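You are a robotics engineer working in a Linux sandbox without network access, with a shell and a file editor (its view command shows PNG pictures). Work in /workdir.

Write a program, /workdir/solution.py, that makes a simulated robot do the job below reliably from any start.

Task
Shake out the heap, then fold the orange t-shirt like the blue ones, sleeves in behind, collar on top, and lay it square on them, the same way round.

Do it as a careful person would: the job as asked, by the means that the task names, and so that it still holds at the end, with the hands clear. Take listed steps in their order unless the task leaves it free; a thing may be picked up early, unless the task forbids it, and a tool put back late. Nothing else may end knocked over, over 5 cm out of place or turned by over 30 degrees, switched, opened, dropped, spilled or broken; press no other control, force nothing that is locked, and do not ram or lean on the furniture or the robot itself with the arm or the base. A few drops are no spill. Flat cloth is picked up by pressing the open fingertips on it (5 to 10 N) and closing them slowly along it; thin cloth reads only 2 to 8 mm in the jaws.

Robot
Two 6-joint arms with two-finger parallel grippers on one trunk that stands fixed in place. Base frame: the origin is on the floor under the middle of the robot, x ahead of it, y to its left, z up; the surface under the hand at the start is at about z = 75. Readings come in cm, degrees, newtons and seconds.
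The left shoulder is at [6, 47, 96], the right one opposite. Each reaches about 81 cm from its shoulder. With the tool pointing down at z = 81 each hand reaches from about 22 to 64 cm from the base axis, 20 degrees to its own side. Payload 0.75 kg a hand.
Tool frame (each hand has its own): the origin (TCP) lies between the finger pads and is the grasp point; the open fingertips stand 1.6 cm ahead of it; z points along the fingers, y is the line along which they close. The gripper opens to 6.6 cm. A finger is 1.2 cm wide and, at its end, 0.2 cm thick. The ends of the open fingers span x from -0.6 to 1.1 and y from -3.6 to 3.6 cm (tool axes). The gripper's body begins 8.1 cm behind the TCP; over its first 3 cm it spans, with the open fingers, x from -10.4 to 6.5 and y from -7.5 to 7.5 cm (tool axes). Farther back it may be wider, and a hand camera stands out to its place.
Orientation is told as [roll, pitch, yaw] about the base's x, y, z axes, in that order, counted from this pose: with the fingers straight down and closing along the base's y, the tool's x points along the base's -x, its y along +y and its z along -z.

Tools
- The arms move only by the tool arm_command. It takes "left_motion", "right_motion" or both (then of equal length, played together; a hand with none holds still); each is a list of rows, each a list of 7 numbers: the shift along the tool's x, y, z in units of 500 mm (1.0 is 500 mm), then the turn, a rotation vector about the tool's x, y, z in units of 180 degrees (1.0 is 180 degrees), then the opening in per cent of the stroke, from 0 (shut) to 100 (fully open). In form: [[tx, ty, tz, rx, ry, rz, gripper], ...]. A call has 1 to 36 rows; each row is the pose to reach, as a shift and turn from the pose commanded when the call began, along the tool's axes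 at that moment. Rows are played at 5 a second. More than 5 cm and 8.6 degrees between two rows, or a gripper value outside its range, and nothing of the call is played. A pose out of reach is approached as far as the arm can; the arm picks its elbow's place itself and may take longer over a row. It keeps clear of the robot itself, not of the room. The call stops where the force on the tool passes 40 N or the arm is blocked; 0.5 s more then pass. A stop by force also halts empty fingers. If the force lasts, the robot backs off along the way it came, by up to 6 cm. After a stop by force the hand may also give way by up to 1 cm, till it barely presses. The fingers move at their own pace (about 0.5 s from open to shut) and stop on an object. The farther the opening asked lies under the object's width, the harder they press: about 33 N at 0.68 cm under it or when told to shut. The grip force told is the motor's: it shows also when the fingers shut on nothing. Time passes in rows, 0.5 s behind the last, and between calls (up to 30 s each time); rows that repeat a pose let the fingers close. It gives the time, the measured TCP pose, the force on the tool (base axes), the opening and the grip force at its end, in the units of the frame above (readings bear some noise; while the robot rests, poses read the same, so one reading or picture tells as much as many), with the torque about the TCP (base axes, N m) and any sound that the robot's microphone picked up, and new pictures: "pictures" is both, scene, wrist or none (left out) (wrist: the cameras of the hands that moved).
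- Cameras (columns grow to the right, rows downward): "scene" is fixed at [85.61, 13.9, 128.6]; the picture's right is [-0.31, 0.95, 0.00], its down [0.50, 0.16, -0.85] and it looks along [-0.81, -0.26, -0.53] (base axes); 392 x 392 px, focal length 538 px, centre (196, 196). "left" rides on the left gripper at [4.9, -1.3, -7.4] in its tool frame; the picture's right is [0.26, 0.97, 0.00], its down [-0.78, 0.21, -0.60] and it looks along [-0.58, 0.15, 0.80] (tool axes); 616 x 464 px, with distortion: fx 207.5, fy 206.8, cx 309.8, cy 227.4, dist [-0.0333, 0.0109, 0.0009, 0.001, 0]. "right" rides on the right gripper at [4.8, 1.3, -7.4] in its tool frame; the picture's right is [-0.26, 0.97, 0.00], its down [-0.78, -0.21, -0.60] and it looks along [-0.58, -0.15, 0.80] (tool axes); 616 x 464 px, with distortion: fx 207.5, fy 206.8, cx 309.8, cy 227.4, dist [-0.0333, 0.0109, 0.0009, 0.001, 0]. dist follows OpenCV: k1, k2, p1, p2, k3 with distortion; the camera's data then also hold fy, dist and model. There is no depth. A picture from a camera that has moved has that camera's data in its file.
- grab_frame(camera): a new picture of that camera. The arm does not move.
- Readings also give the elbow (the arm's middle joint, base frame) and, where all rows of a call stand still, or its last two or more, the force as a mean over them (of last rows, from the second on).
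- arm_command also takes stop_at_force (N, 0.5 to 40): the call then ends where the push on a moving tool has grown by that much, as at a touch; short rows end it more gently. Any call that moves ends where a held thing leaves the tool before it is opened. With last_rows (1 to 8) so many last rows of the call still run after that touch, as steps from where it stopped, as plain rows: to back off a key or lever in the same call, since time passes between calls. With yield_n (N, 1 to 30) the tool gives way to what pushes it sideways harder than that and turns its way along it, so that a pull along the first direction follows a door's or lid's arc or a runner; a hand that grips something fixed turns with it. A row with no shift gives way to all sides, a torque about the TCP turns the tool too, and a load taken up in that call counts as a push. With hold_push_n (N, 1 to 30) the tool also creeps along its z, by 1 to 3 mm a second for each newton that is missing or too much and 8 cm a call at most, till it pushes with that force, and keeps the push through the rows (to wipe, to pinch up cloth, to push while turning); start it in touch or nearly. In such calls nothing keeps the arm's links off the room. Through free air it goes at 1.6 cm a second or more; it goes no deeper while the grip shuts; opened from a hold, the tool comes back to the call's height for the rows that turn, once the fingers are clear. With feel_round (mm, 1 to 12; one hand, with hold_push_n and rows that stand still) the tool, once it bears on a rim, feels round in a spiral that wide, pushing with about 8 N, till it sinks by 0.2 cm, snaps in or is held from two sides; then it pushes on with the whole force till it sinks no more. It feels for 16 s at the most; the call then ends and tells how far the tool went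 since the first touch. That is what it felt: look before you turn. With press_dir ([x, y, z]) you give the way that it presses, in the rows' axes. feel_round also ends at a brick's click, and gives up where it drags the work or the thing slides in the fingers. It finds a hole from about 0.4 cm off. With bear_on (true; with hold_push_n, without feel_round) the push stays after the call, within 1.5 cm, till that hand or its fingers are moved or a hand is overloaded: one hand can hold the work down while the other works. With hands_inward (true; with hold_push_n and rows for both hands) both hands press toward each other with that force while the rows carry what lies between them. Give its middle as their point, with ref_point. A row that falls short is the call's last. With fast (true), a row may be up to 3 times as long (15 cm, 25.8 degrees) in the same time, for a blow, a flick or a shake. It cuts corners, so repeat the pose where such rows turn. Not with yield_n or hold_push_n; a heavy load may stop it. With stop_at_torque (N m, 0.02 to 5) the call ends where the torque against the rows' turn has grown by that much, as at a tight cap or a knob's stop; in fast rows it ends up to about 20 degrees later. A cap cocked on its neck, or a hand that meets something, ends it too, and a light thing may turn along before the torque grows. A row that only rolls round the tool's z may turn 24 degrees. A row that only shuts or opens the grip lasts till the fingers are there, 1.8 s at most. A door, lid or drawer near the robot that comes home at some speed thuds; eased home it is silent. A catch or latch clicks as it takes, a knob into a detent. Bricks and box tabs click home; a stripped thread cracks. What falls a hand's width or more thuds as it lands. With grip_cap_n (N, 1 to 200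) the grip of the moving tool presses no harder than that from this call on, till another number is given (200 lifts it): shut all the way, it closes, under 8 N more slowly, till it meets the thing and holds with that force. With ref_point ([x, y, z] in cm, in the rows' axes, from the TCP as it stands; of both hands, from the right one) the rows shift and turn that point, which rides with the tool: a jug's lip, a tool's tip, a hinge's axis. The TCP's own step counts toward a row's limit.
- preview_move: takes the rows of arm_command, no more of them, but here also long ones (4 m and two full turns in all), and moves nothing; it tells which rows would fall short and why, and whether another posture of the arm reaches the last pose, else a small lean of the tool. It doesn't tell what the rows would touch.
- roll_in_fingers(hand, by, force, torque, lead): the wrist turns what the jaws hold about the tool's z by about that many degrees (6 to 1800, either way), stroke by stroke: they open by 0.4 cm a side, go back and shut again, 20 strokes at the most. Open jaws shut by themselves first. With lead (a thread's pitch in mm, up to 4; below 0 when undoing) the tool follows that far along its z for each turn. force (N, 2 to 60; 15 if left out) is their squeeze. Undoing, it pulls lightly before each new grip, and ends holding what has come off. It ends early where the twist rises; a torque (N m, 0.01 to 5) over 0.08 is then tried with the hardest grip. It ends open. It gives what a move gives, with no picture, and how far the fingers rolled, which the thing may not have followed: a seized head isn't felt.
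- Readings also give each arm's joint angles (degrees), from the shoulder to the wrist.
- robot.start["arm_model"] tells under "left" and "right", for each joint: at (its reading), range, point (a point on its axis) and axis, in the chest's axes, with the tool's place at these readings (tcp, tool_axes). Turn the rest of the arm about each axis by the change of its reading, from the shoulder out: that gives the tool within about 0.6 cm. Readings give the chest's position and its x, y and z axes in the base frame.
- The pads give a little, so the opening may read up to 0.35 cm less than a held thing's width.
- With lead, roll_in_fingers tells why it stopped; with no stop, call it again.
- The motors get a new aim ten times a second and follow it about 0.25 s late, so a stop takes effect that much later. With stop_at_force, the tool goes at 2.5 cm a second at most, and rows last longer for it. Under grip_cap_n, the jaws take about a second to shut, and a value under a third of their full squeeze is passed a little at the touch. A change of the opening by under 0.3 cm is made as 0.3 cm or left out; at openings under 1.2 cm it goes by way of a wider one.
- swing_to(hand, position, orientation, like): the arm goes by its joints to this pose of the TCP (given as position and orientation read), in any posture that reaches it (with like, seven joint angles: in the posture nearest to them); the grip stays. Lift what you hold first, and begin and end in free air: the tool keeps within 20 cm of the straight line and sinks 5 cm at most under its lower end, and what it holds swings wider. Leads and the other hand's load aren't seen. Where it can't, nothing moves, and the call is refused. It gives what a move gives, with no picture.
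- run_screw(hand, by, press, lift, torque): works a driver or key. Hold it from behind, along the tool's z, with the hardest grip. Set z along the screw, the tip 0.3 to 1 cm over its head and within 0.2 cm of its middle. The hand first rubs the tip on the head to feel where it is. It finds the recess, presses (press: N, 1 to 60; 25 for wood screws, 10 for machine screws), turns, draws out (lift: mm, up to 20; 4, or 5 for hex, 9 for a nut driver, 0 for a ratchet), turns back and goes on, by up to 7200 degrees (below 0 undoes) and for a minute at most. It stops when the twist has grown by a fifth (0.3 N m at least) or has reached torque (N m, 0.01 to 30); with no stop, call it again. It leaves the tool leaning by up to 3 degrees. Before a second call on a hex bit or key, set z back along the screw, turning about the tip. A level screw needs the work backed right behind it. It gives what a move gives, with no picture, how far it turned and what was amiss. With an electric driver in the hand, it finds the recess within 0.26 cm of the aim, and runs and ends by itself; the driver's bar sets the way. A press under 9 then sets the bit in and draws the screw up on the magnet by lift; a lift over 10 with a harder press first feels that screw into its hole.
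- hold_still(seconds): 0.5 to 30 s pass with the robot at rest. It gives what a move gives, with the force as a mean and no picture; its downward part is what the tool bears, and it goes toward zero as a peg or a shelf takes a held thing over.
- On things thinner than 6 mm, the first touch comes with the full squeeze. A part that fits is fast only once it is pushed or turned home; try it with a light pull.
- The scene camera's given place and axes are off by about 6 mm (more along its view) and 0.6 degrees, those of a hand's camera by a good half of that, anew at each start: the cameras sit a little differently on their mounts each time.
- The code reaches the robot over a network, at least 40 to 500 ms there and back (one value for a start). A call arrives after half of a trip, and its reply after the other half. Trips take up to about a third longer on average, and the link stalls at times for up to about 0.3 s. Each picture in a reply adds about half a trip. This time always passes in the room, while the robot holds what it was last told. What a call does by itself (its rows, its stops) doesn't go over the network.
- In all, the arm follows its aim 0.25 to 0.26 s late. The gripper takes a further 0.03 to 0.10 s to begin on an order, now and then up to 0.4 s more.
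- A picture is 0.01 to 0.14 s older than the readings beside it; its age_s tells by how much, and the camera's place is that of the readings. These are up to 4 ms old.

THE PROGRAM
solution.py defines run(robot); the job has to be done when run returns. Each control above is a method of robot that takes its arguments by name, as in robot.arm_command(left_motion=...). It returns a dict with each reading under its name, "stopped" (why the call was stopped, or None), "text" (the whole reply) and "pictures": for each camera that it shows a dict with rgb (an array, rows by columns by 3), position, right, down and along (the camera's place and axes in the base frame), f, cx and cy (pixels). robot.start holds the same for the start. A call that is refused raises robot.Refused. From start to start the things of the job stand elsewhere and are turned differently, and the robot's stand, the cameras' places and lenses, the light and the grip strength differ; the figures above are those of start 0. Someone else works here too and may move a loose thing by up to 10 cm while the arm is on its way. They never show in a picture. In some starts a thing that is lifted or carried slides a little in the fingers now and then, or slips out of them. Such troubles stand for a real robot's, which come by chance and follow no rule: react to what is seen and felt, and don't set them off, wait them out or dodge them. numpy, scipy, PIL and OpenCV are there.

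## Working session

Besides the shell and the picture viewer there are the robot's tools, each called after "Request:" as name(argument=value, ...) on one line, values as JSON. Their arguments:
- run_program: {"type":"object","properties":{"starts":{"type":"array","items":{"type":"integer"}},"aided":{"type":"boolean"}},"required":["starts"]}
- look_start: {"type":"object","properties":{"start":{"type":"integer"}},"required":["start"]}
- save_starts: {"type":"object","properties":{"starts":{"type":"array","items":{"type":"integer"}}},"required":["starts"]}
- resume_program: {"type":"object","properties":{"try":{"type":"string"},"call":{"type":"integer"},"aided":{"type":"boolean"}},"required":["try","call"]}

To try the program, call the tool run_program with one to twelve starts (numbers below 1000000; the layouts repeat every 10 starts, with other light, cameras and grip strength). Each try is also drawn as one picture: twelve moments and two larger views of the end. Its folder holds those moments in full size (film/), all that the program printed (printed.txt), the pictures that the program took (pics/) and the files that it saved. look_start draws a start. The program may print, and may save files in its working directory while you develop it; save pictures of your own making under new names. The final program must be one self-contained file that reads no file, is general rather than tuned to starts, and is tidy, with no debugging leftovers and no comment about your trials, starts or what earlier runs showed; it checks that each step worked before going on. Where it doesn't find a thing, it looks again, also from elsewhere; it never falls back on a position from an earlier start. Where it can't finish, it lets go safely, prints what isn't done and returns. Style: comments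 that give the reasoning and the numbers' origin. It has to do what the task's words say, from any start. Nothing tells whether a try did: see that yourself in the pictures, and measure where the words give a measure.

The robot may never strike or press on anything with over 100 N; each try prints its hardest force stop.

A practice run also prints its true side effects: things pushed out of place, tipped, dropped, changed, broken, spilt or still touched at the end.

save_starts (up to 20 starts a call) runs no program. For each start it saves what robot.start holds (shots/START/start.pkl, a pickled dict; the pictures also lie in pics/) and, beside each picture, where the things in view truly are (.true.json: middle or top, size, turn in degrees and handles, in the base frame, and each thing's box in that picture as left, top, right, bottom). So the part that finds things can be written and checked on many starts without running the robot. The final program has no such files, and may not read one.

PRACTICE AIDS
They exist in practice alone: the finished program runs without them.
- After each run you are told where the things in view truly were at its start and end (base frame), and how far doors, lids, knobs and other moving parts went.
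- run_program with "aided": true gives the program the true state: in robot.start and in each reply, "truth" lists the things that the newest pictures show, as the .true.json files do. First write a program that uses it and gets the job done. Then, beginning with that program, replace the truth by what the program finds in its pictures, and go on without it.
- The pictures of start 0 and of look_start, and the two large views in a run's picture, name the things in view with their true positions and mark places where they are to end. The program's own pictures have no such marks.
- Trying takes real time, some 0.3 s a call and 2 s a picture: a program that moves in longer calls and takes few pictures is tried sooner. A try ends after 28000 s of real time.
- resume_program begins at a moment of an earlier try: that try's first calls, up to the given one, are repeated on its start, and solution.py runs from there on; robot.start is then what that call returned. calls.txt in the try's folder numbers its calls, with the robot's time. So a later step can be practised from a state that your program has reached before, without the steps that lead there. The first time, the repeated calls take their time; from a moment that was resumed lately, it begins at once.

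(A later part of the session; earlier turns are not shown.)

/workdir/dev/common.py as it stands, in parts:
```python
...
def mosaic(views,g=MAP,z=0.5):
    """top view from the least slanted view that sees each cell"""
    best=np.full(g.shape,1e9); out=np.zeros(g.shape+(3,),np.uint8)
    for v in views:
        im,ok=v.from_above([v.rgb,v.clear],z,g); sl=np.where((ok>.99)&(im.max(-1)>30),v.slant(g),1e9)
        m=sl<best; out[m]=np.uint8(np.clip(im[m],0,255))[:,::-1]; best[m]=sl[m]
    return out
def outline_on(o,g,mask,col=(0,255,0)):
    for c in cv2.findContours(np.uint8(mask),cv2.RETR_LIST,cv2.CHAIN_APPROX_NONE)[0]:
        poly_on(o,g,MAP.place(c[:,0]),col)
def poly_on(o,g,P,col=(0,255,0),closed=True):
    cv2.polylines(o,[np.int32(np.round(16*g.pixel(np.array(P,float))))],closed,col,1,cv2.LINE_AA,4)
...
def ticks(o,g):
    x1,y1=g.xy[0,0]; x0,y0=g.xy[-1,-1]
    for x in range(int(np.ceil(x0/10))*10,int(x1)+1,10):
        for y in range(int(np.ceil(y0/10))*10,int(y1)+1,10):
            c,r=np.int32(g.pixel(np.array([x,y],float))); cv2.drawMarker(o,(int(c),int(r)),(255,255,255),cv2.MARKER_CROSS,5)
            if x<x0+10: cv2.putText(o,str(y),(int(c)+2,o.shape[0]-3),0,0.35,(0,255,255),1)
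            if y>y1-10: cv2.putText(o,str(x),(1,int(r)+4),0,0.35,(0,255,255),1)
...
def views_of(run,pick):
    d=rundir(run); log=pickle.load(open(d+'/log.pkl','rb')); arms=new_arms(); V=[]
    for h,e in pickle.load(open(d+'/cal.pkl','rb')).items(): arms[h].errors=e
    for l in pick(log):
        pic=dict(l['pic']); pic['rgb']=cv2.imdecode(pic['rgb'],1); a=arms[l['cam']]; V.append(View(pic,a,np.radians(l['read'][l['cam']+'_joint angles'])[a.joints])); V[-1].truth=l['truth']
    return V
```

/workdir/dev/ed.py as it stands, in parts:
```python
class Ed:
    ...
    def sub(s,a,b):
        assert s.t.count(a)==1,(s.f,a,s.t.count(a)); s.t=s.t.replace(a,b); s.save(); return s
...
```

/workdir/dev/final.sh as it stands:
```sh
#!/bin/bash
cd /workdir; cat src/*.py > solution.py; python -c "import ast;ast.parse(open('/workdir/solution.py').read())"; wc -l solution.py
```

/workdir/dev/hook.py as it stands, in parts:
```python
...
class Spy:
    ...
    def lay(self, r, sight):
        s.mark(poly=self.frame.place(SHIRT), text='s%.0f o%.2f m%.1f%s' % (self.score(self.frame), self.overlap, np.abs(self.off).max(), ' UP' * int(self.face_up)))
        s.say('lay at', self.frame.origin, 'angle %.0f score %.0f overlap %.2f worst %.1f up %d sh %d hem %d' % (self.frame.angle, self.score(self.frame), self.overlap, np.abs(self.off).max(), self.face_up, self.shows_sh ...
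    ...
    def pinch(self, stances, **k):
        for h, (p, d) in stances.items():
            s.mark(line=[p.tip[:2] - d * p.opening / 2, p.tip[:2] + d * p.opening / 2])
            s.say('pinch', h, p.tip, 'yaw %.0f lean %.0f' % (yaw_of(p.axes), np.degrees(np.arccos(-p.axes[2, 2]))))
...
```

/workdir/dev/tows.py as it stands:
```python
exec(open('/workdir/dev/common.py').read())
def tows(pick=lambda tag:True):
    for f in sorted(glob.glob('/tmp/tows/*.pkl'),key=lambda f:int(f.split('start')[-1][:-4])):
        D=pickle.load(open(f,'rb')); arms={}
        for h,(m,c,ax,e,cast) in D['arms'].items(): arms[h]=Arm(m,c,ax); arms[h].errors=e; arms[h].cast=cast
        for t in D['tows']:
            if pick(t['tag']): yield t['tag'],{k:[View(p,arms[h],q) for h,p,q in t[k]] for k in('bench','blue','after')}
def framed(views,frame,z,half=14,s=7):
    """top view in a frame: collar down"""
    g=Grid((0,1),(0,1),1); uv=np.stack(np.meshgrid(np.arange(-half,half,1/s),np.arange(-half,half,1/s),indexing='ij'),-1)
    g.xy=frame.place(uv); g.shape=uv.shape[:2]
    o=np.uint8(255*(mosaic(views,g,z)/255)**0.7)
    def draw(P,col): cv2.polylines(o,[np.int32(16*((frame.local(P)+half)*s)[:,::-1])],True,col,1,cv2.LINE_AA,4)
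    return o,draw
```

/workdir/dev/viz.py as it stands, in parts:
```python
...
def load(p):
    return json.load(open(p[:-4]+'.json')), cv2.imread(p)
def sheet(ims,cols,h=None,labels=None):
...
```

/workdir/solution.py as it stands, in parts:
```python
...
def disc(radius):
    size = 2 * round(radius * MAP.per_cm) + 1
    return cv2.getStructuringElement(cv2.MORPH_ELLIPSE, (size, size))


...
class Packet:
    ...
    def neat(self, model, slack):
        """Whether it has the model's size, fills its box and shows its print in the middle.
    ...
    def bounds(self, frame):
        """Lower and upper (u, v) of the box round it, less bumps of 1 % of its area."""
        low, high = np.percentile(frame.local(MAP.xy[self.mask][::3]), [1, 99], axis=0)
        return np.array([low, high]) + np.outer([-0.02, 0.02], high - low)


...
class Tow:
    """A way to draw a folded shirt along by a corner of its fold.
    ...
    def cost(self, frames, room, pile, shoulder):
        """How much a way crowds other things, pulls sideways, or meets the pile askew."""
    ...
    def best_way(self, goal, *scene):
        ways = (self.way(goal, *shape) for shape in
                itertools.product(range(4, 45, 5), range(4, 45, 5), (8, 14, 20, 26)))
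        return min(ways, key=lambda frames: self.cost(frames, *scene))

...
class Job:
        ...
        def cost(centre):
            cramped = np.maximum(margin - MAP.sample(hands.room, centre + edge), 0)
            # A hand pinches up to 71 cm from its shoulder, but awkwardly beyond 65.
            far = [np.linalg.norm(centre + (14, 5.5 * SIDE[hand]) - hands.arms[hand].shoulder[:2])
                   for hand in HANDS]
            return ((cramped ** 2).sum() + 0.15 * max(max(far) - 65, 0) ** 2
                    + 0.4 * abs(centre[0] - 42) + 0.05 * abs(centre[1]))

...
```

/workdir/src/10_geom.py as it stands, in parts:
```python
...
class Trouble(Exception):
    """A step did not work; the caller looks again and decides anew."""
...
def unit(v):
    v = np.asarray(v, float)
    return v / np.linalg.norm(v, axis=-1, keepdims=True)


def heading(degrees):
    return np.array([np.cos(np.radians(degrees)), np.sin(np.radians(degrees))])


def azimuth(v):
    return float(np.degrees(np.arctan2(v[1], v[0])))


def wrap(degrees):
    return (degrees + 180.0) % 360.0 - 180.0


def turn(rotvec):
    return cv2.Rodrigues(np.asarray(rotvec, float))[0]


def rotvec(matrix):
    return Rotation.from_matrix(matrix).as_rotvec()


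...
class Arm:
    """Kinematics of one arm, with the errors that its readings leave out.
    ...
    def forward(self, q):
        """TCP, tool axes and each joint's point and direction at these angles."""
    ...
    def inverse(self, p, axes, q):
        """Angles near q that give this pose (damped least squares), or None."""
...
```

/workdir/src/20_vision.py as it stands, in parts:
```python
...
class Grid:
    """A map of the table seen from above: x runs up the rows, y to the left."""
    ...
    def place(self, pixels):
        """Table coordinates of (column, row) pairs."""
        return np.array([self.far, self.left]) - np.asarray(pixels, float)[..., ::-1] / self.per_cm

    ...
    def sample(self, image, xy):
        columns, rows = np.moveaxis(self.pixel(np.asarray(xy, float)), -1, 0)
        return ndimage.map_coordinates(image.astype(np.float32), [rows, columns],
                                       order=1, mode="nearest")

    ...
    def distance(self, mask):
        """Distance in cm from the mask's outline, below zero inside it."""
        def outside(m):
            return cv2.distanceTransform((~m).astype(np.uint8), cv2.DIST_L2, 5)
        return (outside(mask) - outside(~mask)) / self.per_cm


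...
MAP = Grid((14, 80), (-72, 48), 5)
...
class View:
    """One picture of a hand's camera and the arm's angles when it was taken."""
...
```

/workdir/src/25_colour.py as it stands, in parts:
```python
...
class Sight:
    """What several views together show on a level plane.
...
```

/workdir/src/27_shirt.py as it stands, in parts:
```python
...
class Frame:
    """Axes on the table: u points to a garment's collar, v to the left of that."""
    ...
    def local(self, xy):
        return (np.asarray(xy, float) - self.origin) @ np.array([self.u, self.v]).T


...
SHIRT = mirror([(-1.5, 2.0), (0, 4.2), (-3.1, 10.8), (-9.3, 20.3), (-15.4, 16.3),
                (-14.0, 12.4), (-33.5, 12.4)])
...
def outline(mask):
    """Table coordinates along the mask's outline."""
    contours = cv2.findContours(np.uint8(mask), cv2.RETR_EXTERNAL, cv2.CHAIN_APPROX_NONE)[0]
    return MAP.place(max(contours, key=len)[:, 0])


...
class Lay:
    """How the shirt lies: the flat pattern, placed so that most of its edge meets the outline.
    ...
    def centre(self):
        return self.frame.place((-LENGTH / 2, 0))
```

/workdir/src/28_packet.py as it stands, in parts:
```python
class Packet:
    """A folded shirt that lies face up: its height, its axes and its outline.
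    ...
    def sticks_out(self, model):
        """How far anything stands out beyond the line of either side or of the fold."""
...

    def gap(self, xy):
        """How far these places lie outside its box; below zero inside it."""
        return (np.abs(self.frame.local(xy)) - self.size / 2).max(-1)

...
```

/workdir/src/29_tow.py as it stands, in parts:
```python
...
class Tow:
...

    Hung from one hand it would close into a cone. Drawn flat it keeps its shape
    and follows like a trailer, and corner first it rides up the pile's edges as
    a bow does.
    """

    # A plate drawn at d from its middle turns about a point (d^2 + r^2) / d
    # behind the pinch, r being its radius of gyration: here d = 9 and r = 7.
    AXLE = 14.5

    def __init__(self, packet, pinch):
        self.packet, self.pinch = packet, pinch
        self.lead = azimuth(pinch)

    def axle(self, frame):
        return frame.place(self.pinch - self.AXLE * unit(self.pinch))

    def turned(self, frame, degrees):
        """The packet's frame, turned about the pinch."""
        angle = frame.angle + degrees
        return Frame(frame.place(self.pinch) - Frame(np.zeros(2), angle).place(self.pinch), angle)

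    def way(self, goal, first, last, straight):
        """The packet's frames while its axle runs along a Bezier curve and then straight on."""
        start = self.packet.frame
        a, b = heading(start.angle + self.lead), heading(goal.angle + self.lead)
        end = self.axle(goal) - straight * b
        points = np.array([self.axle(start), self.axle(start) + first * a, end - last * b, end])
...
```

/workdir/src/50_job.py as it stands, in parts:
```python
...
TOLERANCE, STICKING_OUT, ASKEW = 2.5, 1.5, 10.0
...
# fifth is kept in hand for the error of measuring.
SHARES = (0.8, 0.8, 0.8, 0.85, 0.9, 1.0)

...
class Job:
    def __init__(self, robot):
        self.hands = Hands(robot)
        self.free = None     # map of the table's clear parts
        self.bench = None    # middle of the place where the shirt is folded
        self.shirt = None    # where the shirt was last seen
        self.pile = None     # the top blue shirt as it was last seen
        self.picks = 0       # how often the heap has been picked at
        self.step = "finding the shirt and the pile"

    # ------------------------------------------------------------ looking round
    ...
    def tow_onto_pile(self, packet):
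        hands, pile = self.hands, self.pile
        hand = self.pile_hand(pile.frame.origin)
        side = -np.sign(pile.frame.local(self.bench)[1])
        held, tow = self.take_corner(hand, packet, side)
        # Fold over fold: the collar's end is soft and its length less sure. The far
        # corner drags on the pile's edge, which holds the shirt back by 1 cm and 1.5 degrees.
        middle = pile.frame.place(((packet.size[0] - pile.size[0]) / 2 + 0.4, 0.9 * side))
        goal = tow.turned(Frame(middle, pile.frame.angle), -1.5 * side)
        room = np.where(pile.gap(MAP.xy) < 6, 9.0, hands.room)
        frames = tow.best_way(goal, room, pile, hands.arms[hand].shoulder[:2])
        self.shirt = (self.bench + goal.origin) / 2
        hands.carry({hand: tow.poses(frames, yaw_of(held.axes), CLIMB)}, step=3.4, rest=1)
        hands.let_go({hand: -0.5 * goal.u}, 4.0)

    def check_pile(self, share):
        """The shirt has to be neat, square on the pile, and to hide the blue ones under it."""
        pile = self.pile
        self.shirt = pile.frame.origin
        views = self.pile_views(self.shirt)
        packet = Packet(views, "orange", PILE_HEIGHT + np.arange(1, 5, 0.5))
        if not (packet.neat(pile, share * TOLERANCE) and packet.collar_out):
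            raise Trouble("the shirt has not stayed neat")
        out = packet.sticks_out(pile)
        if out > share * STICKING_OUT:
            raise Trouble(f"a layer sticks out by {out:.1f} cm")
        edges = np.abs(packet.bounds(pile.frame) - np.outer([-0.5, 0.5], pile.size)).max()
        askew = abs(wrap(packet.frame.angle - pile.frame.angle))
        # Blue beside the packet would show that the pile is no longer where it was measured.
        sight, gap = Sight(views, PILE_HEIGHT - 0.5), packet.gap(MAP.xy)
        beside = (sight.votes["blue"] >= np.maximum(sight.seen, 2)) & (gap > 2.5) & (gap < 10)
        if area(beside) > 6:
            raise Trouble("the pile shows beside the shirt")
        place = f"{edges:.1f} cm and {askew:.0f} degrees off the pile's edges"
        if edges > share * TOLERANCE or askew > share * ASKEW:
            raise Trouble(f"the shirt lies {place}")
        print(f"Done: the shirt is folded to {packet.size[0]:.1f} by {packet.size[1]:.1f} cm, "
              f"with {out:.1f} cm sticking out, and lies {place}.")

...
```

View /workdir/pics/a.png

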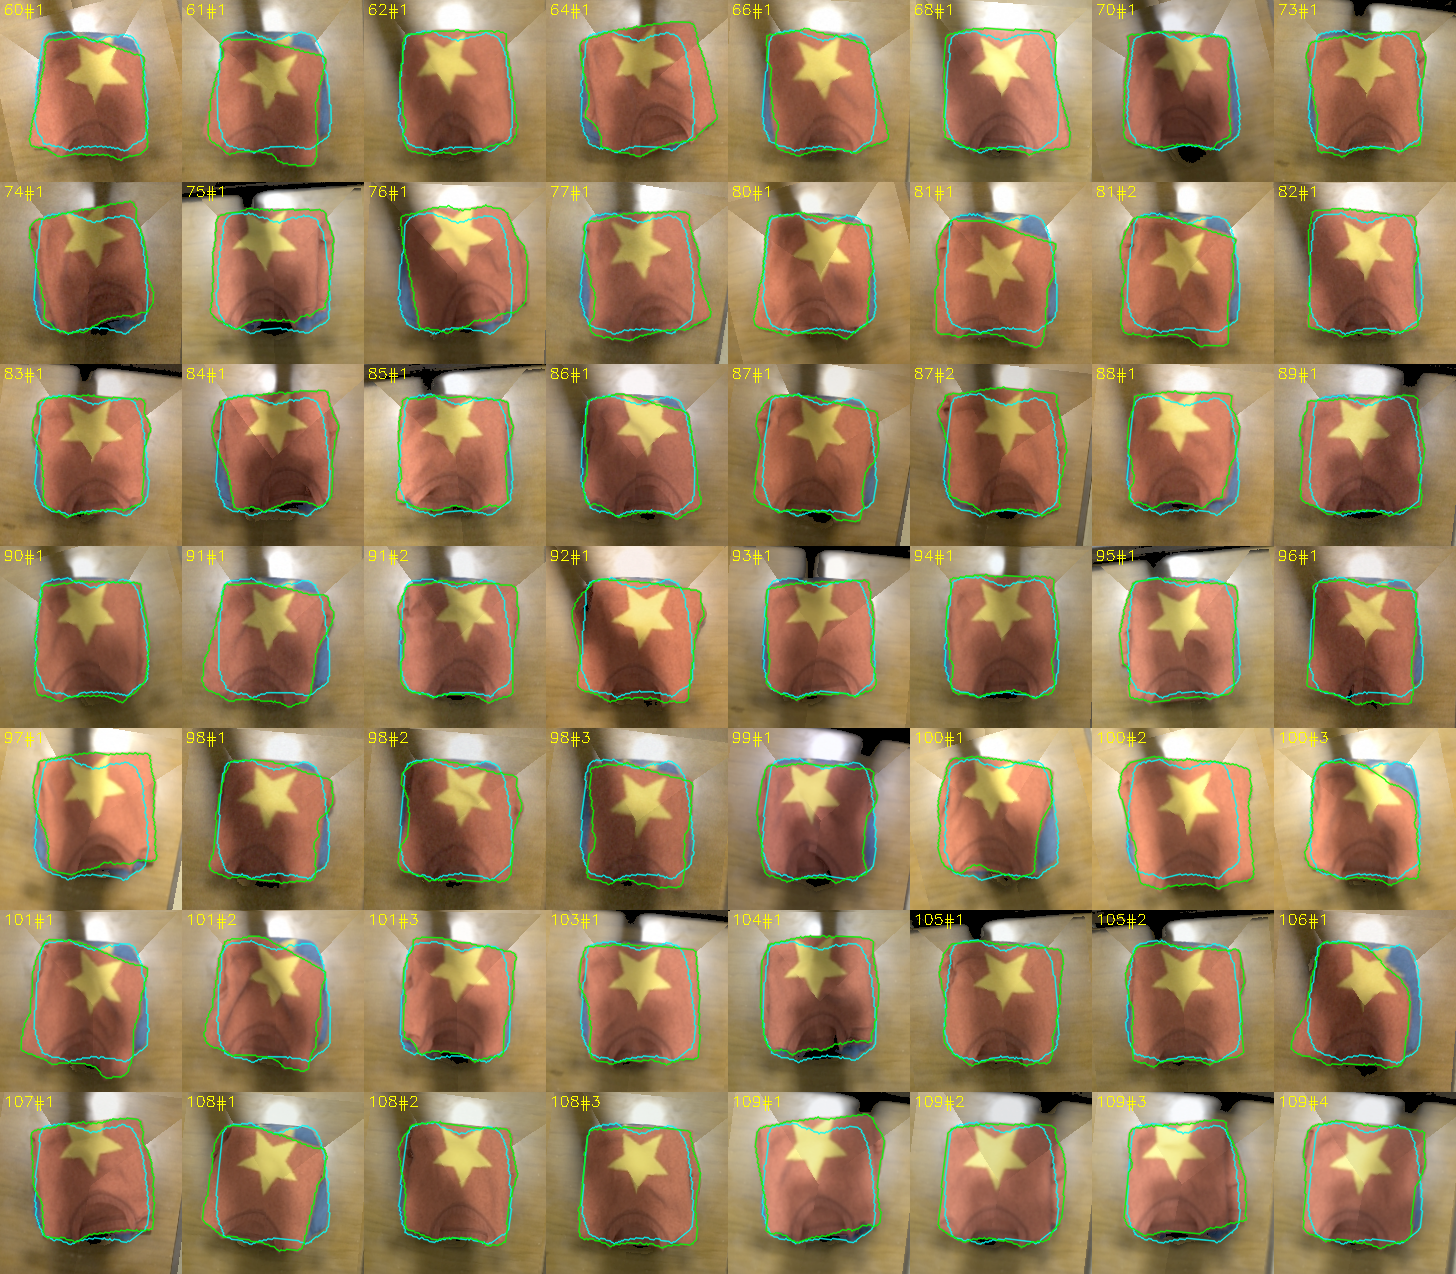

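```bash
cd /workdir; cat > dev/t34.py <<'EOF'
exec(open('/workdir/dev/tows.py').read())
R=[]
for tag,V in tows():
    pile=Packet(V['blue'],'blue',np.arange(3,4.6,.5)); p=Packet(V['after'],'orange',4+np.arange(1,5,.5)); b=Packet(V['bench'],'orange',np.arange(1,4,.5))
    R.append((tag,[(x.frame.origin,x.frame.angle,x.size,x.star,x.top,np.packbits(x.mask)) for x in (pile,p,b)]))
pickle.dump(R,open('/tmp/t34.pkl','wb'))
EOF
python dev/t34.py; cat > dev/t35.py <<'EOF'
exec(open('/workdir/dev/common.py').read())
def P(x):
    p=Packet.__new__(Packet); p.frame=Frame(x[0],x[1]); p.size,p.star,p.top=x[2:5]; p.mask=np.unpackbits(x[5])[:np.prod(MAP.shape)].reshape(MAP.shape)>0; return p
R=[(t,*map(P,x)) for t,x in pickle.load(open('/tmp/t34.pkl','rb'))]
def fold_angle(p,frame):
    L=frame.local(outline(p.mask)); c=L.mean(0); L=L-c; q=L[(L[:,0]<-5.5)&(np.abs(L[:,1])<5.5)]
    return -np.degrees(np.arctan(np.polyfit(q[:,1],q[:,0],1)[0]))
F={};Y={}
def add(D,k,v): D.setdefault(k,[]).append(v)
for t,pile,p,b in R:
    add(Y,'turn',wrap(p.frame.angle-pile.frame.angle)); add(Y,'fold',fold_angle(p,pile.frame))
    c=pile.frame.local(MAP.xy[p.mask]).mean(0); add(Y,'du',c[0]); add(Y,'dv',c[1])
    add(F,'lead',azimuth((2-b.size[0]/2,-(b.size[1]/2-3.65)))+145); add(F,'L',b.size[0]-16.4); add(F,'W',b.size[1]-16.4); add(F,'starv',b.star[1]); add(F,'staru',b.star[0]+b.size[0]/2-4.5)
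    add(F,'px',pile.frame.origin[0]-38); add(F,'py',pile.frame.origin[1]+42); add(F,'pa',pile.frame.angle); add(F,'bx',b.frame.origin[0]-31); add(F,'bfold',fold_angle(b,b.frame)); add(F,'Lafter',p.size[0]-17)
F={k:np.array(v) for k,v in F.items()}; Y={k:np.array(v) for k,v in Y.items()}
if __name__=='__main__':
  for y in Y:
    print(y,'mean %.1f sd %.1f'%(Y[y].mean(),Y[y].std()),' '.join('%s %.2f'%(k,np.corrcoef(F[k],Y[y])[0,1]) for k in F))
    res=[]
    for n in (1,2,3):
        best=[]
        for ks in itertools.combinations([k for k in F if k!='Lafter'],n):
            A=np.c_[np.ones(len(R)),np.array([F[k] for k in ks]).T]; H=A@np.linalg.pinv(A); r=(Y[y]-H@Y[y])/(1-np.diag(H))
            best.append((r.std(),ks,np.linalg.lstsq(A,Y[y],rcond=None)[0]))
        for b in sorted(best,key=lambda b:b[0])[:2]: print('   loo %.2f'%b[0],b[1],b[2])
EOF
python dev/t35.py
```

```text
turn mean -1.4 sd 6.6 lead 0.45 L -0.38 W 0.25 starv -0.15 staru -0.33 px -0.39 py -0.26 pa 0.18 bx -0.30 bfold 0.36 Lafter 0.18
   loo 6.07 ('lead',) [-2.72  0.9 ]
   loo 6.25 ('px',) [-1.02 -0.53]
   loo 5.66 ('lead', 'bfold') [-3.21  0.88  1.03]
   loo 5.88 ('lead', 'bx') [-3.85  0.87 -1.22]
   loo 5.62 ('lead', 'px', 'bfold') [-2.77  0.74 -0.27  0.94]
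   loo 5.63 ('lead', 'starv', 'bfold') [-2.62  0.91 -2.14  1.02]
fold mean -3.6 sd 6.5 lead 0.41 L -0.51 W 0.10 starv -0.43 staru -0.43 px -0.49 py -0.37 pa 0.25 bx -0.47 bfold 0.36 Lafter -0.04
   loo 5.81 ('L',) [-3.79 -3.36]
   loo 5.87 ('px',) [-3.13 -0.67]
   loo 5.05 ('L', 'bx') [-5.65 -3.24 -1.94]
   loo 5.31 ('L', 'starv') [-2.39 -3.15 -4.84]
   loo 4.70 ('L', 'starv', 'bx') [-4.26 -3.08 -4.08 -1.73]
   loo 4.89 ('lead', 'starv', 'bx') [-5.    0.83 -4.92 -1.68]
du mean 0.0 sd 0.7 lead -0.45 L 0.62 W -0.05 starv 0.33 staru 0.57 px 0.38 py 0.27 pa -0.23 bx 0.19 bfold -0.11 Lafter 0.18
   loo 0.58 ('L',) [0.06 0.44]
   loo 0.60 ('staru',) [0.01 0.58]
   loo 0.55 ('L', 'starv') [-0.06  0.43  0.39]
   loo 0.55 ('lead', 'staru') [ 0.13 -0.08  0.51]
   loo 0.51 ('lead', 'starv', 'staru') [ 0.01 -0.08  0.43  0.48]
   loo 0.53 ('L', 'starv', 'pa') [-0.02  0.43  0.35 -0.02]
dv mean -0.1 sd 0.7 lead 0.48 L -0.29 W 0.38 starv 0.07 staru -0.16 px -0.18 py -0.01 pa 0.24 bx -0.03 bfold 0.17 Lafter 0.28
   loo 0.61 ('lead',) [-0.27  0.1 ]
   loo 0.65 ('W',) [-0.13  0.31]
   loo 0.61 ('lead', 'pa') [-0.28  0.09  0.02]
   loo 0.61 ('lead', 'py') [-0.29  0.11  0.02]
   loo 0.61 ('lead', 'py', 'bfold') [-0.32  0.11  0.02  0.05]
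   loo 0.61 ('lead', 'py', 'pa') [-0.3   0.1   0.01  0.02]
```

```bash
cd /workdir; cat > dev/t36.py <<'EOF'
__name__='x'
exec(open('/workdir/dev/t35.py').read())
r=Y['turn']-(-2.72+0.9*F['lead']); tags=[t[0] for t in R]; st=np.array([int(t.split('#')[0]) for t in tags])
print('resid sd',r.std())
a=[(r[i],r[i+1]) for i in range(len(r)-1) if st[i]==st[i+1]]; a=np.array(a); print(a.T.round(),'slope',(a[:,0]@a[:,1])/(a[:,0]@a[:,0]))
for l in range(10): print(l,r[st%10==l].round(),'mean %.1f'%r[st%10==l].mean(),'dv %.1f du %.1f'%((Y['dv']-0.1*F['lead'])[st%10==l].mean(),(Y['du']+0.08*F['lead'])[st%10==l].mean()))
m=np.array([r[st%10==l].mean() for l in range(10)]); print('within',(r-m[st%10]).std())
for t,pile,p,b in R[:0]: pass
cg=np.array([MAP.sample(MAP.distance(pile.mask),pile.frame.place(pile.size/2*[[-1,-1],[-1,1],[1,-1],[1,1]])) for t,pile,p,b in R]); print('blue corners',cg.mean(0),cg.max(0))
cg=np.array([MAP.sample(MAP.distance(b.mask),b.frame.place(b.size/2*[[-1,-1],[-1,1],[1,-1],[1,1]])) for t,pile,p,b in R]); print('bench corners',cg.mean(0),cg.max(0))
EOF
python dev/t36.py
```

```text
resid sd 5.878553535916279
[[ -6.  -7. -11.  -4.  -4.  -5.  -3.  -9.  -7.  -6.  -9.  -2.   2.  -3.   7.]
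 [ -3.  -2.  -5.  -4.   0.  -3.  -4.  -7.  -4.  -3.  -2.  -6.  -3.   7.  -8.]] slope 0.303405434158595
0 [-2.  2. -2.  5. -5. -3. -4.] mean -1.2 dv -0.5 du 0.4
1 [ -3.  -6.  -3. -11.  -5.  -9.  -7.  -4.] mean -6.1 dv -0.7 du 0.7
2 [ 8.  5. -8.] mean 1.5 dv -0.1 du 0.1
3 [6. 5. 6. 4.] mean 5.0 dv 0.2 du 0.1
4 [12. 12.  4.  5.  4.] mean 7.4 dv 0.1 du -0.6
5 [ 0.  0.  3. -6. -3.] mean -0.9 dv -0.5 du 0.1
6 [14.  5.  0. -1. -8.] mean 1.9 dv -0.0 du 0.3
7 [10. -7. -2.  3.  9.] mean 2.6 dv -0.1 du -0.2
8 [ 5.  1. -4. -4.  0. -9. -2. -6.] mean -2.5 dv -0.1 du 0.2
9 [-1. -1.  2. -3.  7. -8.] mean -0.5 dv -0.6 du 0.0
within 4.516633964858446
blue corners [1.26 2.   1.49 1.54] [1.54 2.25 1.83 1.76]
bench corners [1.17 0.76 1.46 1.74] [1.98 1.43 2.93 3.71]
```

```bash
cd /workdir; cat dev/seq.py; cat runs/058_start109/printed.txt | cut -c1-160; python - <<'EOF'
import glob,os
P=sorted(glob.glob('runs/058_start109/pics/*.png'),key=lambda p:int(os.path.basename(p).split('_')[0]))[3:]
print(' '.join(os.path.basename(p).split('_')[0]+os.path.basename(p).split('_')[1][0] for p in P if 640<int(os.path.basename(p).split('_')[0])))
EOF
```

```text
import sys,re
L=[l.split() for l in open('/workdir/runs/%s/calls.txt'%sys.argv[1]) if l[0].isdigit()]
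s=''.join('g' if l[-1]=='grab_frame' else 'a' for l in L)
print(' '.join('%s%d#%s'%(m.group()[0],len(m.group()),L[m.start()][0]) for m in re.finditer(r'a{4,}',s)))
Trying again: a layer sticks out by 2.1 cm.
Trying again: a layer sticks out by 2.1 cm.
Trying again: a layer sticks out by 2.1 cm.
Trying again: a pinch caught no cloth.
Trying again: the shirt does not come to lie flat.
Trying again: the left hand cannot reach [55. -7. 78.].
Done: the shirt is folded to 17.3 by 16.9 cm, with 0.9 cm sticking out, and lies 0.8 cm and 7 degrees off the pile's edges.
646r 648r 651r 654l 655r 657l 658r 668l 670l 684r 686r 699l 700r 702l 703r 717l 718r 720l 721r 731l 733l 746l 747r 750l 751r 761r 763r 777l 778r 780l 781r 795l 796r 798l 799r 809r 811r 824l 825r 827l 828r 842l 843r 845l 846r 856l 858l 872l 873r 875l 876r 886r 888r 901l 902r 904l 905r 916r 918r 931l 932r 934l 935r 948l 949r 951l 952r 970l 971r 973l 974r 987l 988r 990l 991r 1004l 1005r 1007l 1008r 1019l 1020r 1022l 1023r 1033l 1034r 1036l 1037r 1047l 1048r 1050l 1051r 1061l 1062r 1064l 1065r 1078l 1079r 1081l 1082r 1092l 1094l 1107l 1108r 1110l 1111r 1125l 1126r 1128l 1129r 1139l 1140r 1142l 1143r 1153l 1154r 1156l 1157r 1167l 1168r 1170l 1171r 1181l 1182r 1184l 1185r 1197l 1198r 1200l 1201r 1203r 1205r 1207r 1218r 1220r 1222r
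```

```bash
cd /workdir; cat > dev/t37.py <<'EOF'
"""the surveys of a final-build run, from above: t37.py run first last"""
exec(open('/workdir/dev/tows.py').read())
import json
run=sys.argv[1]; d='/workdir/runs/'+run; s=int(run.split('start')[-1]); st=pickle.load(open('/workdir/shots/%d/start.pkl'%s,'rb'))
def cam(p): return np.array(p['position'],float),turn(rotvec(np.array([p[k] for k in('right','down','along')]).T))
arms={};mount={}
for h,(m,c,ax,e,cast) in pickle.load(open('/tmp/tows/%s.pkl'%run,'rb'))['arms'].items():
    a=arms[h]=Arm(m,c,ax); a.errors=e; a.cast=cast
    p,R=a.forward(np.radians(st[h+'_joint angles'])[a.joints])[:2]; cp,cR=cam(st['pictures'][h]); mount[h]=(R.T@(cp-p),R.T@cR)
def view(f):
    h=f.split('_')[-1][:-4]; pic=json.load(open(f[:-4]+'.json')); pic['rgb']=cv2.imread(f)[...,::-1].copy()
    cp,cR=cam(pic); R=cR@mount[h][1].T; p=cp-R@mount[h][0]; a=arms[h]
    for roll in (0,2,-2):
        q=a.inverse(p,R,np.r_[a.rest[:5],roll])
        if q is not None and (q[:5]>a.limits[:5,0]-.1).all() and (q[:5]<a.limits[:5,1]+.1).all(): break
    return View(pic,a,q)
P=sorted(glob.glob(d+'/pics/*.png'),key=lambda p:int(os.path.basename(p).split('_')[0]))[3:]
N=[int(os.path.basename(p).split('_')[0]) for p in P]; seq=''.join(os.path.basename(p).split('_')[1][0] for p in P)
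ims=[];lab=[];i=12
while i<len(P)-3:
    if seq[i:i+4]=='lrlr' and N[i+1]==N[i]+1 and N[i+3]-N[i]<7:
        if int(sys.argv[2])<=N[i]<=int(sys.argv[3]):
            V=[view(f) for f in P[i:i+4]]; lay=Lay(Sight(V)); o,draw=framed(V,Frame(np.array([42.,0]),180),0.5,28,4); draw(lay.frame.place(SHIRT),(0,255,0))
            sl=np.abs(Lay.EDGE[:,1])>12.5
            print(N[i],'centre',lay.centre.round(1),'ang %.0f ov %.2f body %.1f sleeve %.1f up %d sh %d hem %d'%(lay.frame.angle,lay.overlap,np.abs(lay.off[~sl]).max(),np.abs(lay.off[sl]).max(),lay.face_up,lay.shows_shoulders,lay.shows_hem))
            ims.append(o[:,::-1].copy()); lab.append(str(N[i]))
        i+=4
    else: i+=1
cv2.imwrite('/workdir/pics/a.png',sheet(ims,6,labels=lab))
EOF
python dev/t37.py 058_start109 690 1130
```

```text
699 centre [30. -8.] ang -39 ov 0.77 body 9.4 sleeve 1.0 up 1 sh 1 hem 0
717 centre [37.9 -9.8] ang -4 ov 0.94 body 1.1 sleeve 1.4 up 1 sh 1 hem 1
746 centre [27.2 -9.9] ang 119 ov 0.72 body 8.6 sleeve 8.9 up 0 sh 0 hem 1
777 centre [22.6  1.5] ang -11 ov 0.54 body 13.4 sleeve 3.1 up 0 sh 1 hem 0
795 centre [ 34.2 -12. ] ang 104 ov 0.49 body 12.5 sleeve 14.9 up 0 sh 0 hem 0
824 centre [ 29.8 -13.5] ang 36 ov 0.64 body 12.0 sleeve 4.4 up 0 sh 1 hem 0
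842 centre [ 37.8 -11.3] ang -2 ov 0.94 body 0.9 sleeve 1.5 up 1 sh 1 hem 1
872 centre [ 26.2 -10.1] ang 120 ov 0.74 body 7.7 sleeve 7.7 up 1 sh 0 hem 1
901 centre [25.7 -9.3] ang 122 ov 0.69 body 8.2 sleeve 8.5 up 1 sh 0 hem 1
931 centre [ 25.5 -14.2] ang 32 ov 0.63 body 8.5 sleeve 5.4 up 0 sh 1 hem 0
948 centre [ 38.  -12.2] ang -2 ov 0.94 body 2.2 sleeve 1.2 up 0 sh 1 hem 1
970 centre [ 37.5 -10.6] ang -4 ov 0.93 body 0.9 sleeve 2.8 up 0 sh 1 hem 1
987 centre [ 38.3 -11.6] ang -1 ov 0.93 body 1.5 sleeve 2.2 up 0 sh 1 hem 1
1004 centre [ 37.4 -10. ] ang -5 ov 0.93 body 1.0 sleeve 1.7 up 0 sh 1 hem 1
1019 centre [ 37.  -10.2] ang -4 ov 0.89 body 5.5 sleeve 1.4 up 0 sh 1 hem 0
1033 centre [ 36.9 -10.5] ang -5 ov 0.76 body 5.4 sleeve 12.3 up 0 sh 0 hem 0
1047 centre [36.3 -9.3] ang -9 ov 0.71 body 6.8 sleeve 12.0 up 0 sh 0 hem 0
1061 centre [37.3 -5.9] ang -14 ov 0.51 body 12.4 sleeve 15.8 up 0 sh 0 hem 0
1078 centre [40.8 -8. ] ang -23 ov 0.53 body 11.9 sleeve 15.1 up 0 sh 0 hem 0
1107 centre [ 29.7 -13.5] ang 39 ov 0.78 body 7.6 sleeve 1.6 up 0 sh 1 hem 0
1125 centre [ 37.6 -11.8] ang 1 ov 0.94 body 1.1 sleeve 1.4 up 0 sh 1 hem 1
```

View /workdir/pics/a.png

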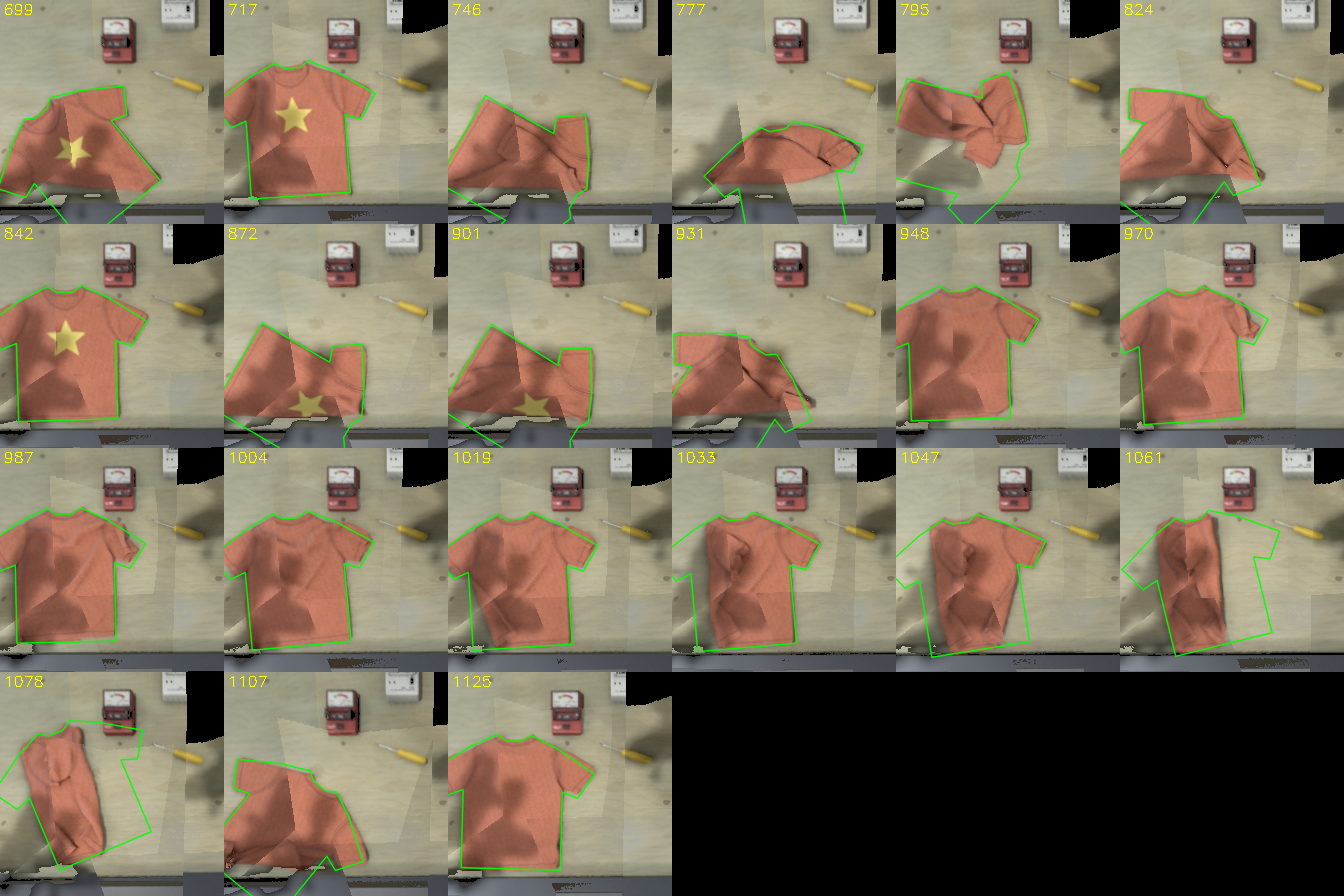

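```bash
cd /workdir; cp -r src src_v6; python - <<'EOF'
exec(open('/workdir/dev/ed.py').read())
Ed('src/29_tow.py').sub('''    AXLE = 14.5

    def __init__(self, packet, pinch):
        self.packet, self.pinch = packet, pinch
        self.lead = azimuth(pinch)

    def axle(self, frame):
        return frame.place(self.pinch - self.AXLE * unit(self.pinch))
''','''    AXLE = 14.5
    # It trails about along its diagonal, which runs 138 degrees off the collar's
    # direction. The outline is no better guide, as the collar may lie flipped back.
    LEAD = 140.0

    def __init__(self, packet, pinch):
        self.packet, self.pinch = packet, pinch
        self.lead = np.copysign(self.LEAD, pinch[1])

    def axle(self, frame):
        return frame.place(self.pinch - self.AXLE * heading(self.lead))
''')
e=Ed('src/28_packet.py')
e.sub('''    def gap(self, xy):''','''    def falls_short(self, model):
        """How far it stays from its own box's corners, or from the rim of the model under it.

        A corner that is tucked under leaves the box as it was, so only this shows it.
        """
        corners = self.frame.place(self.size / 2 * list(itertools.product((-1, 1), repeat=2)))
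        return MAP.sample(MAP.distance(self.mask), np.vstack([corners, outline(model.mask)])).max()

    def gap(self, xy):''')
e=Ed('src/50_job.py')
e.sub('''SHARES = (0.8, 0.8, 0.8, 0.85, 0.9, 1.0)''','''SHARES = (0.8, 0.8, 0.8, 0.85, 0.9, 0.95, 1.0, 1.0)''')
e.sub('''        self.picks = 0       # how often the heap has been picked at
''','''        self.picks = 0       # how often the heap has been picked at
        self.veer = 0.0      # by how many degrees a tow is expected to end askew
''')
e.sub('''        # corner drags on the pile's edge, which holds the shirt back by 1 cm and 1.5 degrees.
''','''        # corner drags on the pile's edge, which holds the shirt back by 1 cm.
''')
e.sub('''tow.turned(Frame(middle, pile.frame.angle), -1.5 * side)''','''tow.turned(Frame(middle, pile.frame.angle), -self.veer)''')
e.sub('''        out = packet.sticks_out(pile)
''','''        # A turn is partly chance and partly due to the way, which a new tow will take again.
        askew = wrap(packet.frame.angle - pile.frame.angle)
        self.veer += 0.4 * np.clip(askew, -ASKEW, ASKEW)
        short, out = packet.falls_short(pile), packet.sticks_out(pile)
        if short > TOLERANCE:
            raise Trouble(f"a corner falls short by {short:.1f} cm")
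''')
e.sub('''        askew = abs(wrap(packet.frame.angle - pile.frame.angle))
''','')
e.sub('''{askew:.0f} degrees off''','''{abs(askew):.0f} degrees off''')
e.sub('''or askew > share * ASKEW''','''or abs(askew) > share * ASKEW''')
EOF
diff -r src_v6 src; cat dev/ed.py
```

```text
diff -r src_v6/28_packet.py src/28_packet.py
55a56,63
>     def falls_short(self, model):
>         """How far it stays from its own box's corners, or from the rim of the model under it.
> 
>         A corner that is tucked under leaves the box as it was, so only this shows it.
>         """
>         corners = self.frame.place(self.size / 2 * list(itertools.product((-1, 1), repeat=2)))
>         return MAP.sample(MAP.distance(self.mask), np.vstack([corners, outline(model.mask)])).max()
> 
diff -r src_v6/29_tow.py src/29_tow.py
15a16,18
>     # It trails about along its diagonal, which runs 138 degrees off the collar's
>     # direction. The outline is no better guide, as the collar may lie flipped back.
>     LEAD = 140.0
19c22
<         self.lead = azimuth(pinch)
---
>         self.lead = np.copysign(self.LEAD, pinch[1])
22c25
<         return frame.place(self.pinch - self.AXLE * unit(self.pinch))
---
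>         return frame.place(self.pinch - self.AXLE * heading(self.lead))
diff -r src_v6/50_job.py src/50_job.py
29c29
< SHARES = (0.8, 0.8, 0.8, 0.85, 0.9, 1.0)
---
> SHARES = (0.8, 0.8, 0.8, 0.85, 0.9, 0.95, 1.0, 1.0)
105a106
>         self.veer = 0.0      # by how many degrees a tow is expected to end askew
483c484
<         # corner drags on the pile's edge, which holds the shirt back by 1 cm and 1.5 degrees.
---
>         # corner drags on the pile's edge, which holds the shirt back by 1 cm.
485c486
<         goal = tow.turned(Frame(middle, pile.frame.angle), -1.5 * side)
---
>         goal = tow.turned(Frame(middle, pile.frame.angle), -self.veer)
500c501,506
<         out = packet.sticks_out(pile)
---
>         # A turn is partly chance and partly due to the way, which a new tow will take again.
>         askew = wrap(packet.frame.angle - pile.frame.angle)
>         self.veer += 0.4 * np.clip(askew, -ASKEW, ASKEW)
>         short, out = packet.falls_short(pile), packet.sticks_out(pile)
>         if short > TOLERANCE:
>             raise Trouble(f"a corner falls short by {short:.1f} cm")
504d509
<         askew = abs(wrap(packet.frame.angle - pile.frame.angle))
510,511c515,516
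<         place = f"{edges:.1f} cm and {askew:.0f} degrees off the pile's edges"
<         if edges > share * TOLERANCE or askew > share * ASKEW:
---
>         place = f"{edges:.1f} cm and {abs(askew):.0f} degrees off the pile's edges"
>         if edges > share * TOLERANCE or abs(askew) > share * ASKEW:
class Ed:
    def __init__(s,f): s.f='/workdir/'+f; s.t=open(s.f).read()
    def sub(s,a,b):
        assert s.t.count(a)==1,(s.f,a,s.t.count(a)); s.t=s.t.replace(a,b); s.save(); return s
    def between(s,a,b,new):
        i=s.t.index(a); j=s.t.index(b,i) if b else len(s.t); s.t=s.t[:i]+new+s.t[j:]; s.save(); return s
    def save(s): open(s.f,'w').write(s.t)
```

```bash
cd /workdir; cat > dev/t38.py <<'EOF'
__name__='x'
exec(open('/workdir/dev/t35.py').read())
ok=0
for t,pile,p,b in R:
    why=[]
    if not(p.neat(pile,2.0) and p.collar_out): why.append('neat')
    if p.falls_short(pile)>2.5: why.append('short%.1f'%p.falls_short(pile))
    if p.sticks_out(pile)>1.2: why.append('out')
    if np.abs(p.bounds(pile.frame)-np.outer([-.5,.5],pile.size)).max()>2: why.append('edge')
    if abs(wrap(p.frame.angle-pile.frame.angle))>8: why.append('turn')
    ok+=not why
    if why: print(t,*why,end='; ')
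print('\naccepted',ok,len(R))
for d in sorted(glob.glob('/workdir/runs/053*')):
    J=pickle.load(open(d+'/job.pkl','rb')); s=d.split('start')[-1]; t,B,p,P=[r for r in R if r[0]==s+'#1'][0]
    room0=MAP.distance(cv2.morphologyEx(np.uint8(J['free']),cv2.MORPH_CLOSE,disc(0.8))==0); room=np.where(B.gap(MAP.xy)<6,9.0,room0); out=[]
    for lead,veer in ((145,0),(140,0),(140,-8),(140,8)):
        Tow.LEAD=lead; tow=Tow(P,np.array([2-P.size[0]/2,-(P.size[1]/2-3.65)]))
        goal=tow.turned(Frame(B.frame.place(((P.size[0]-B.size[0])/2+.4,-.9)),B.frame.angle),-veer); fr=tow.best_way(goal,room,B,np.array([6,-47.]))
        rim=P.size/2*list(itertools.product((-1,0,1),repeat=2)); out.append('%.1f/%.0f'%(min(MAP.sample(room,f.place(rim)).min() for f in fr[8:]),tow.cost(fr,room,B,np.array([6,-47.]))))
    print(s,*out)
EOF
python dev/t38.py; dev/final.sh; python dev/unused.py; python -B -c "import solution"; awk 'length>110' solution.py
```

```text
61#1 short2.6 edge turn; 62#1 out; 64#1 out edge turn; 66#1 short3.5 turn; 68#1 out; 74#1 short2.5 turn; 75#1 out; 76#1 short2.7 edge turn; 81#1 neat short3.0; 86#1 short2.9; 87#2 short2.8 out; 89#1 out; 91#1 turn; 91#2 out; 92#1 neat out; 98#1 turn; 99#1 out; 100#1 short3.2 turn; 100#2 neat out edge; 100#3 short4.1; 101#1 edge turn; 101#2 short2.6 turn; 101#3 turn; 104#1 short2.6; 105#1 out; 106#1 short4.3 edge turn; 107#1 turn; 108#1 short2.8 turn; 108#2 out; 108#3 out; 109#1 out; 109#2 out; 109#3 out; 
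accepted 23 56
80 -1.2/220 -1.3/204 1.0/149 -0.9/222
81 -1.5/227 -0.6/178 -0.3/132 -1.3/265
82 3.1/108 3.7/109 4.4/113 2.3/116
83 2.8/62 3.5/69 4.8/74 2.6/70
84 2.7/74 2.2/71 3.9/61 1.7/92
85 2.7/62 3.4/66 6.8/71 2.6/67
86 2.9/83 3.4/82 4.8/82 3.0/87
87 2.0/68 2.5/69 2.8/72 2.0/83
88 5.0/73 4.6/72 6.4/71 4.1/75
89 3.0/54 2.6/59 3.4/63 2.7/61
1725 solution.py
unused def run
```

```bash
cd /workdir; cat > dev/t39.py <<'EOF'
__name__='x'
exec(open('/workdir/dev/t35.py').read())
ims=[]
for s in ('80','81','84','86'):
    d='/workdir/runs/053_start'+s
    J=pickle.load(open(d+'/job.pkl','rb')); t,B,p,P=[r for r in R if r[0]==s+'#1'][0]
    V=views_of('053_start'+s,lambda log:[l for l in log if l['cam']!='scene'][:15])
    g=Grid((16,76),(-66,20),8); o=np.uint8(255*(mosaic(V,g)/255)**.7)
    room0=MAP.distance(cv2.morphologyEx(np.uint8(J['free']),cv2.MORPH_CLOSE,disc(0.8))==0); room=np.where(B.gap(MAP.xy)<6,9.0,room0)
    outline_on(o,g,room>0,(0,0,255))
    tow=Tow(P,np.array([2-P.size[0]/2,-(P.size[1]/2-3.65)]))
    goal=Frame(B.frame.place(((P.size[0]-B.size[0])/2+.4,-.9)),B.frame.angle); fr=tow.best_way(goal,room,B,np.array([6,-47.]))
    for f in fr[::4]+fr[-1:]: poly_on(o,g,f.place(P.size/2*[[1,1],[1,-1],[-1,-1],[-1,1]]),(0,255,0))
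    poly_on(o,g,[f.place(tow.pinch) for f in fr],(255,0,0),False); ticks(o,g); ims.append(o)
cv2.imwrite('/workdir/pics/a.png',sheet(ims,2,labels=['80','81','84','86']))
EOF
python dev/t39.py
```

```text
(no output)
```

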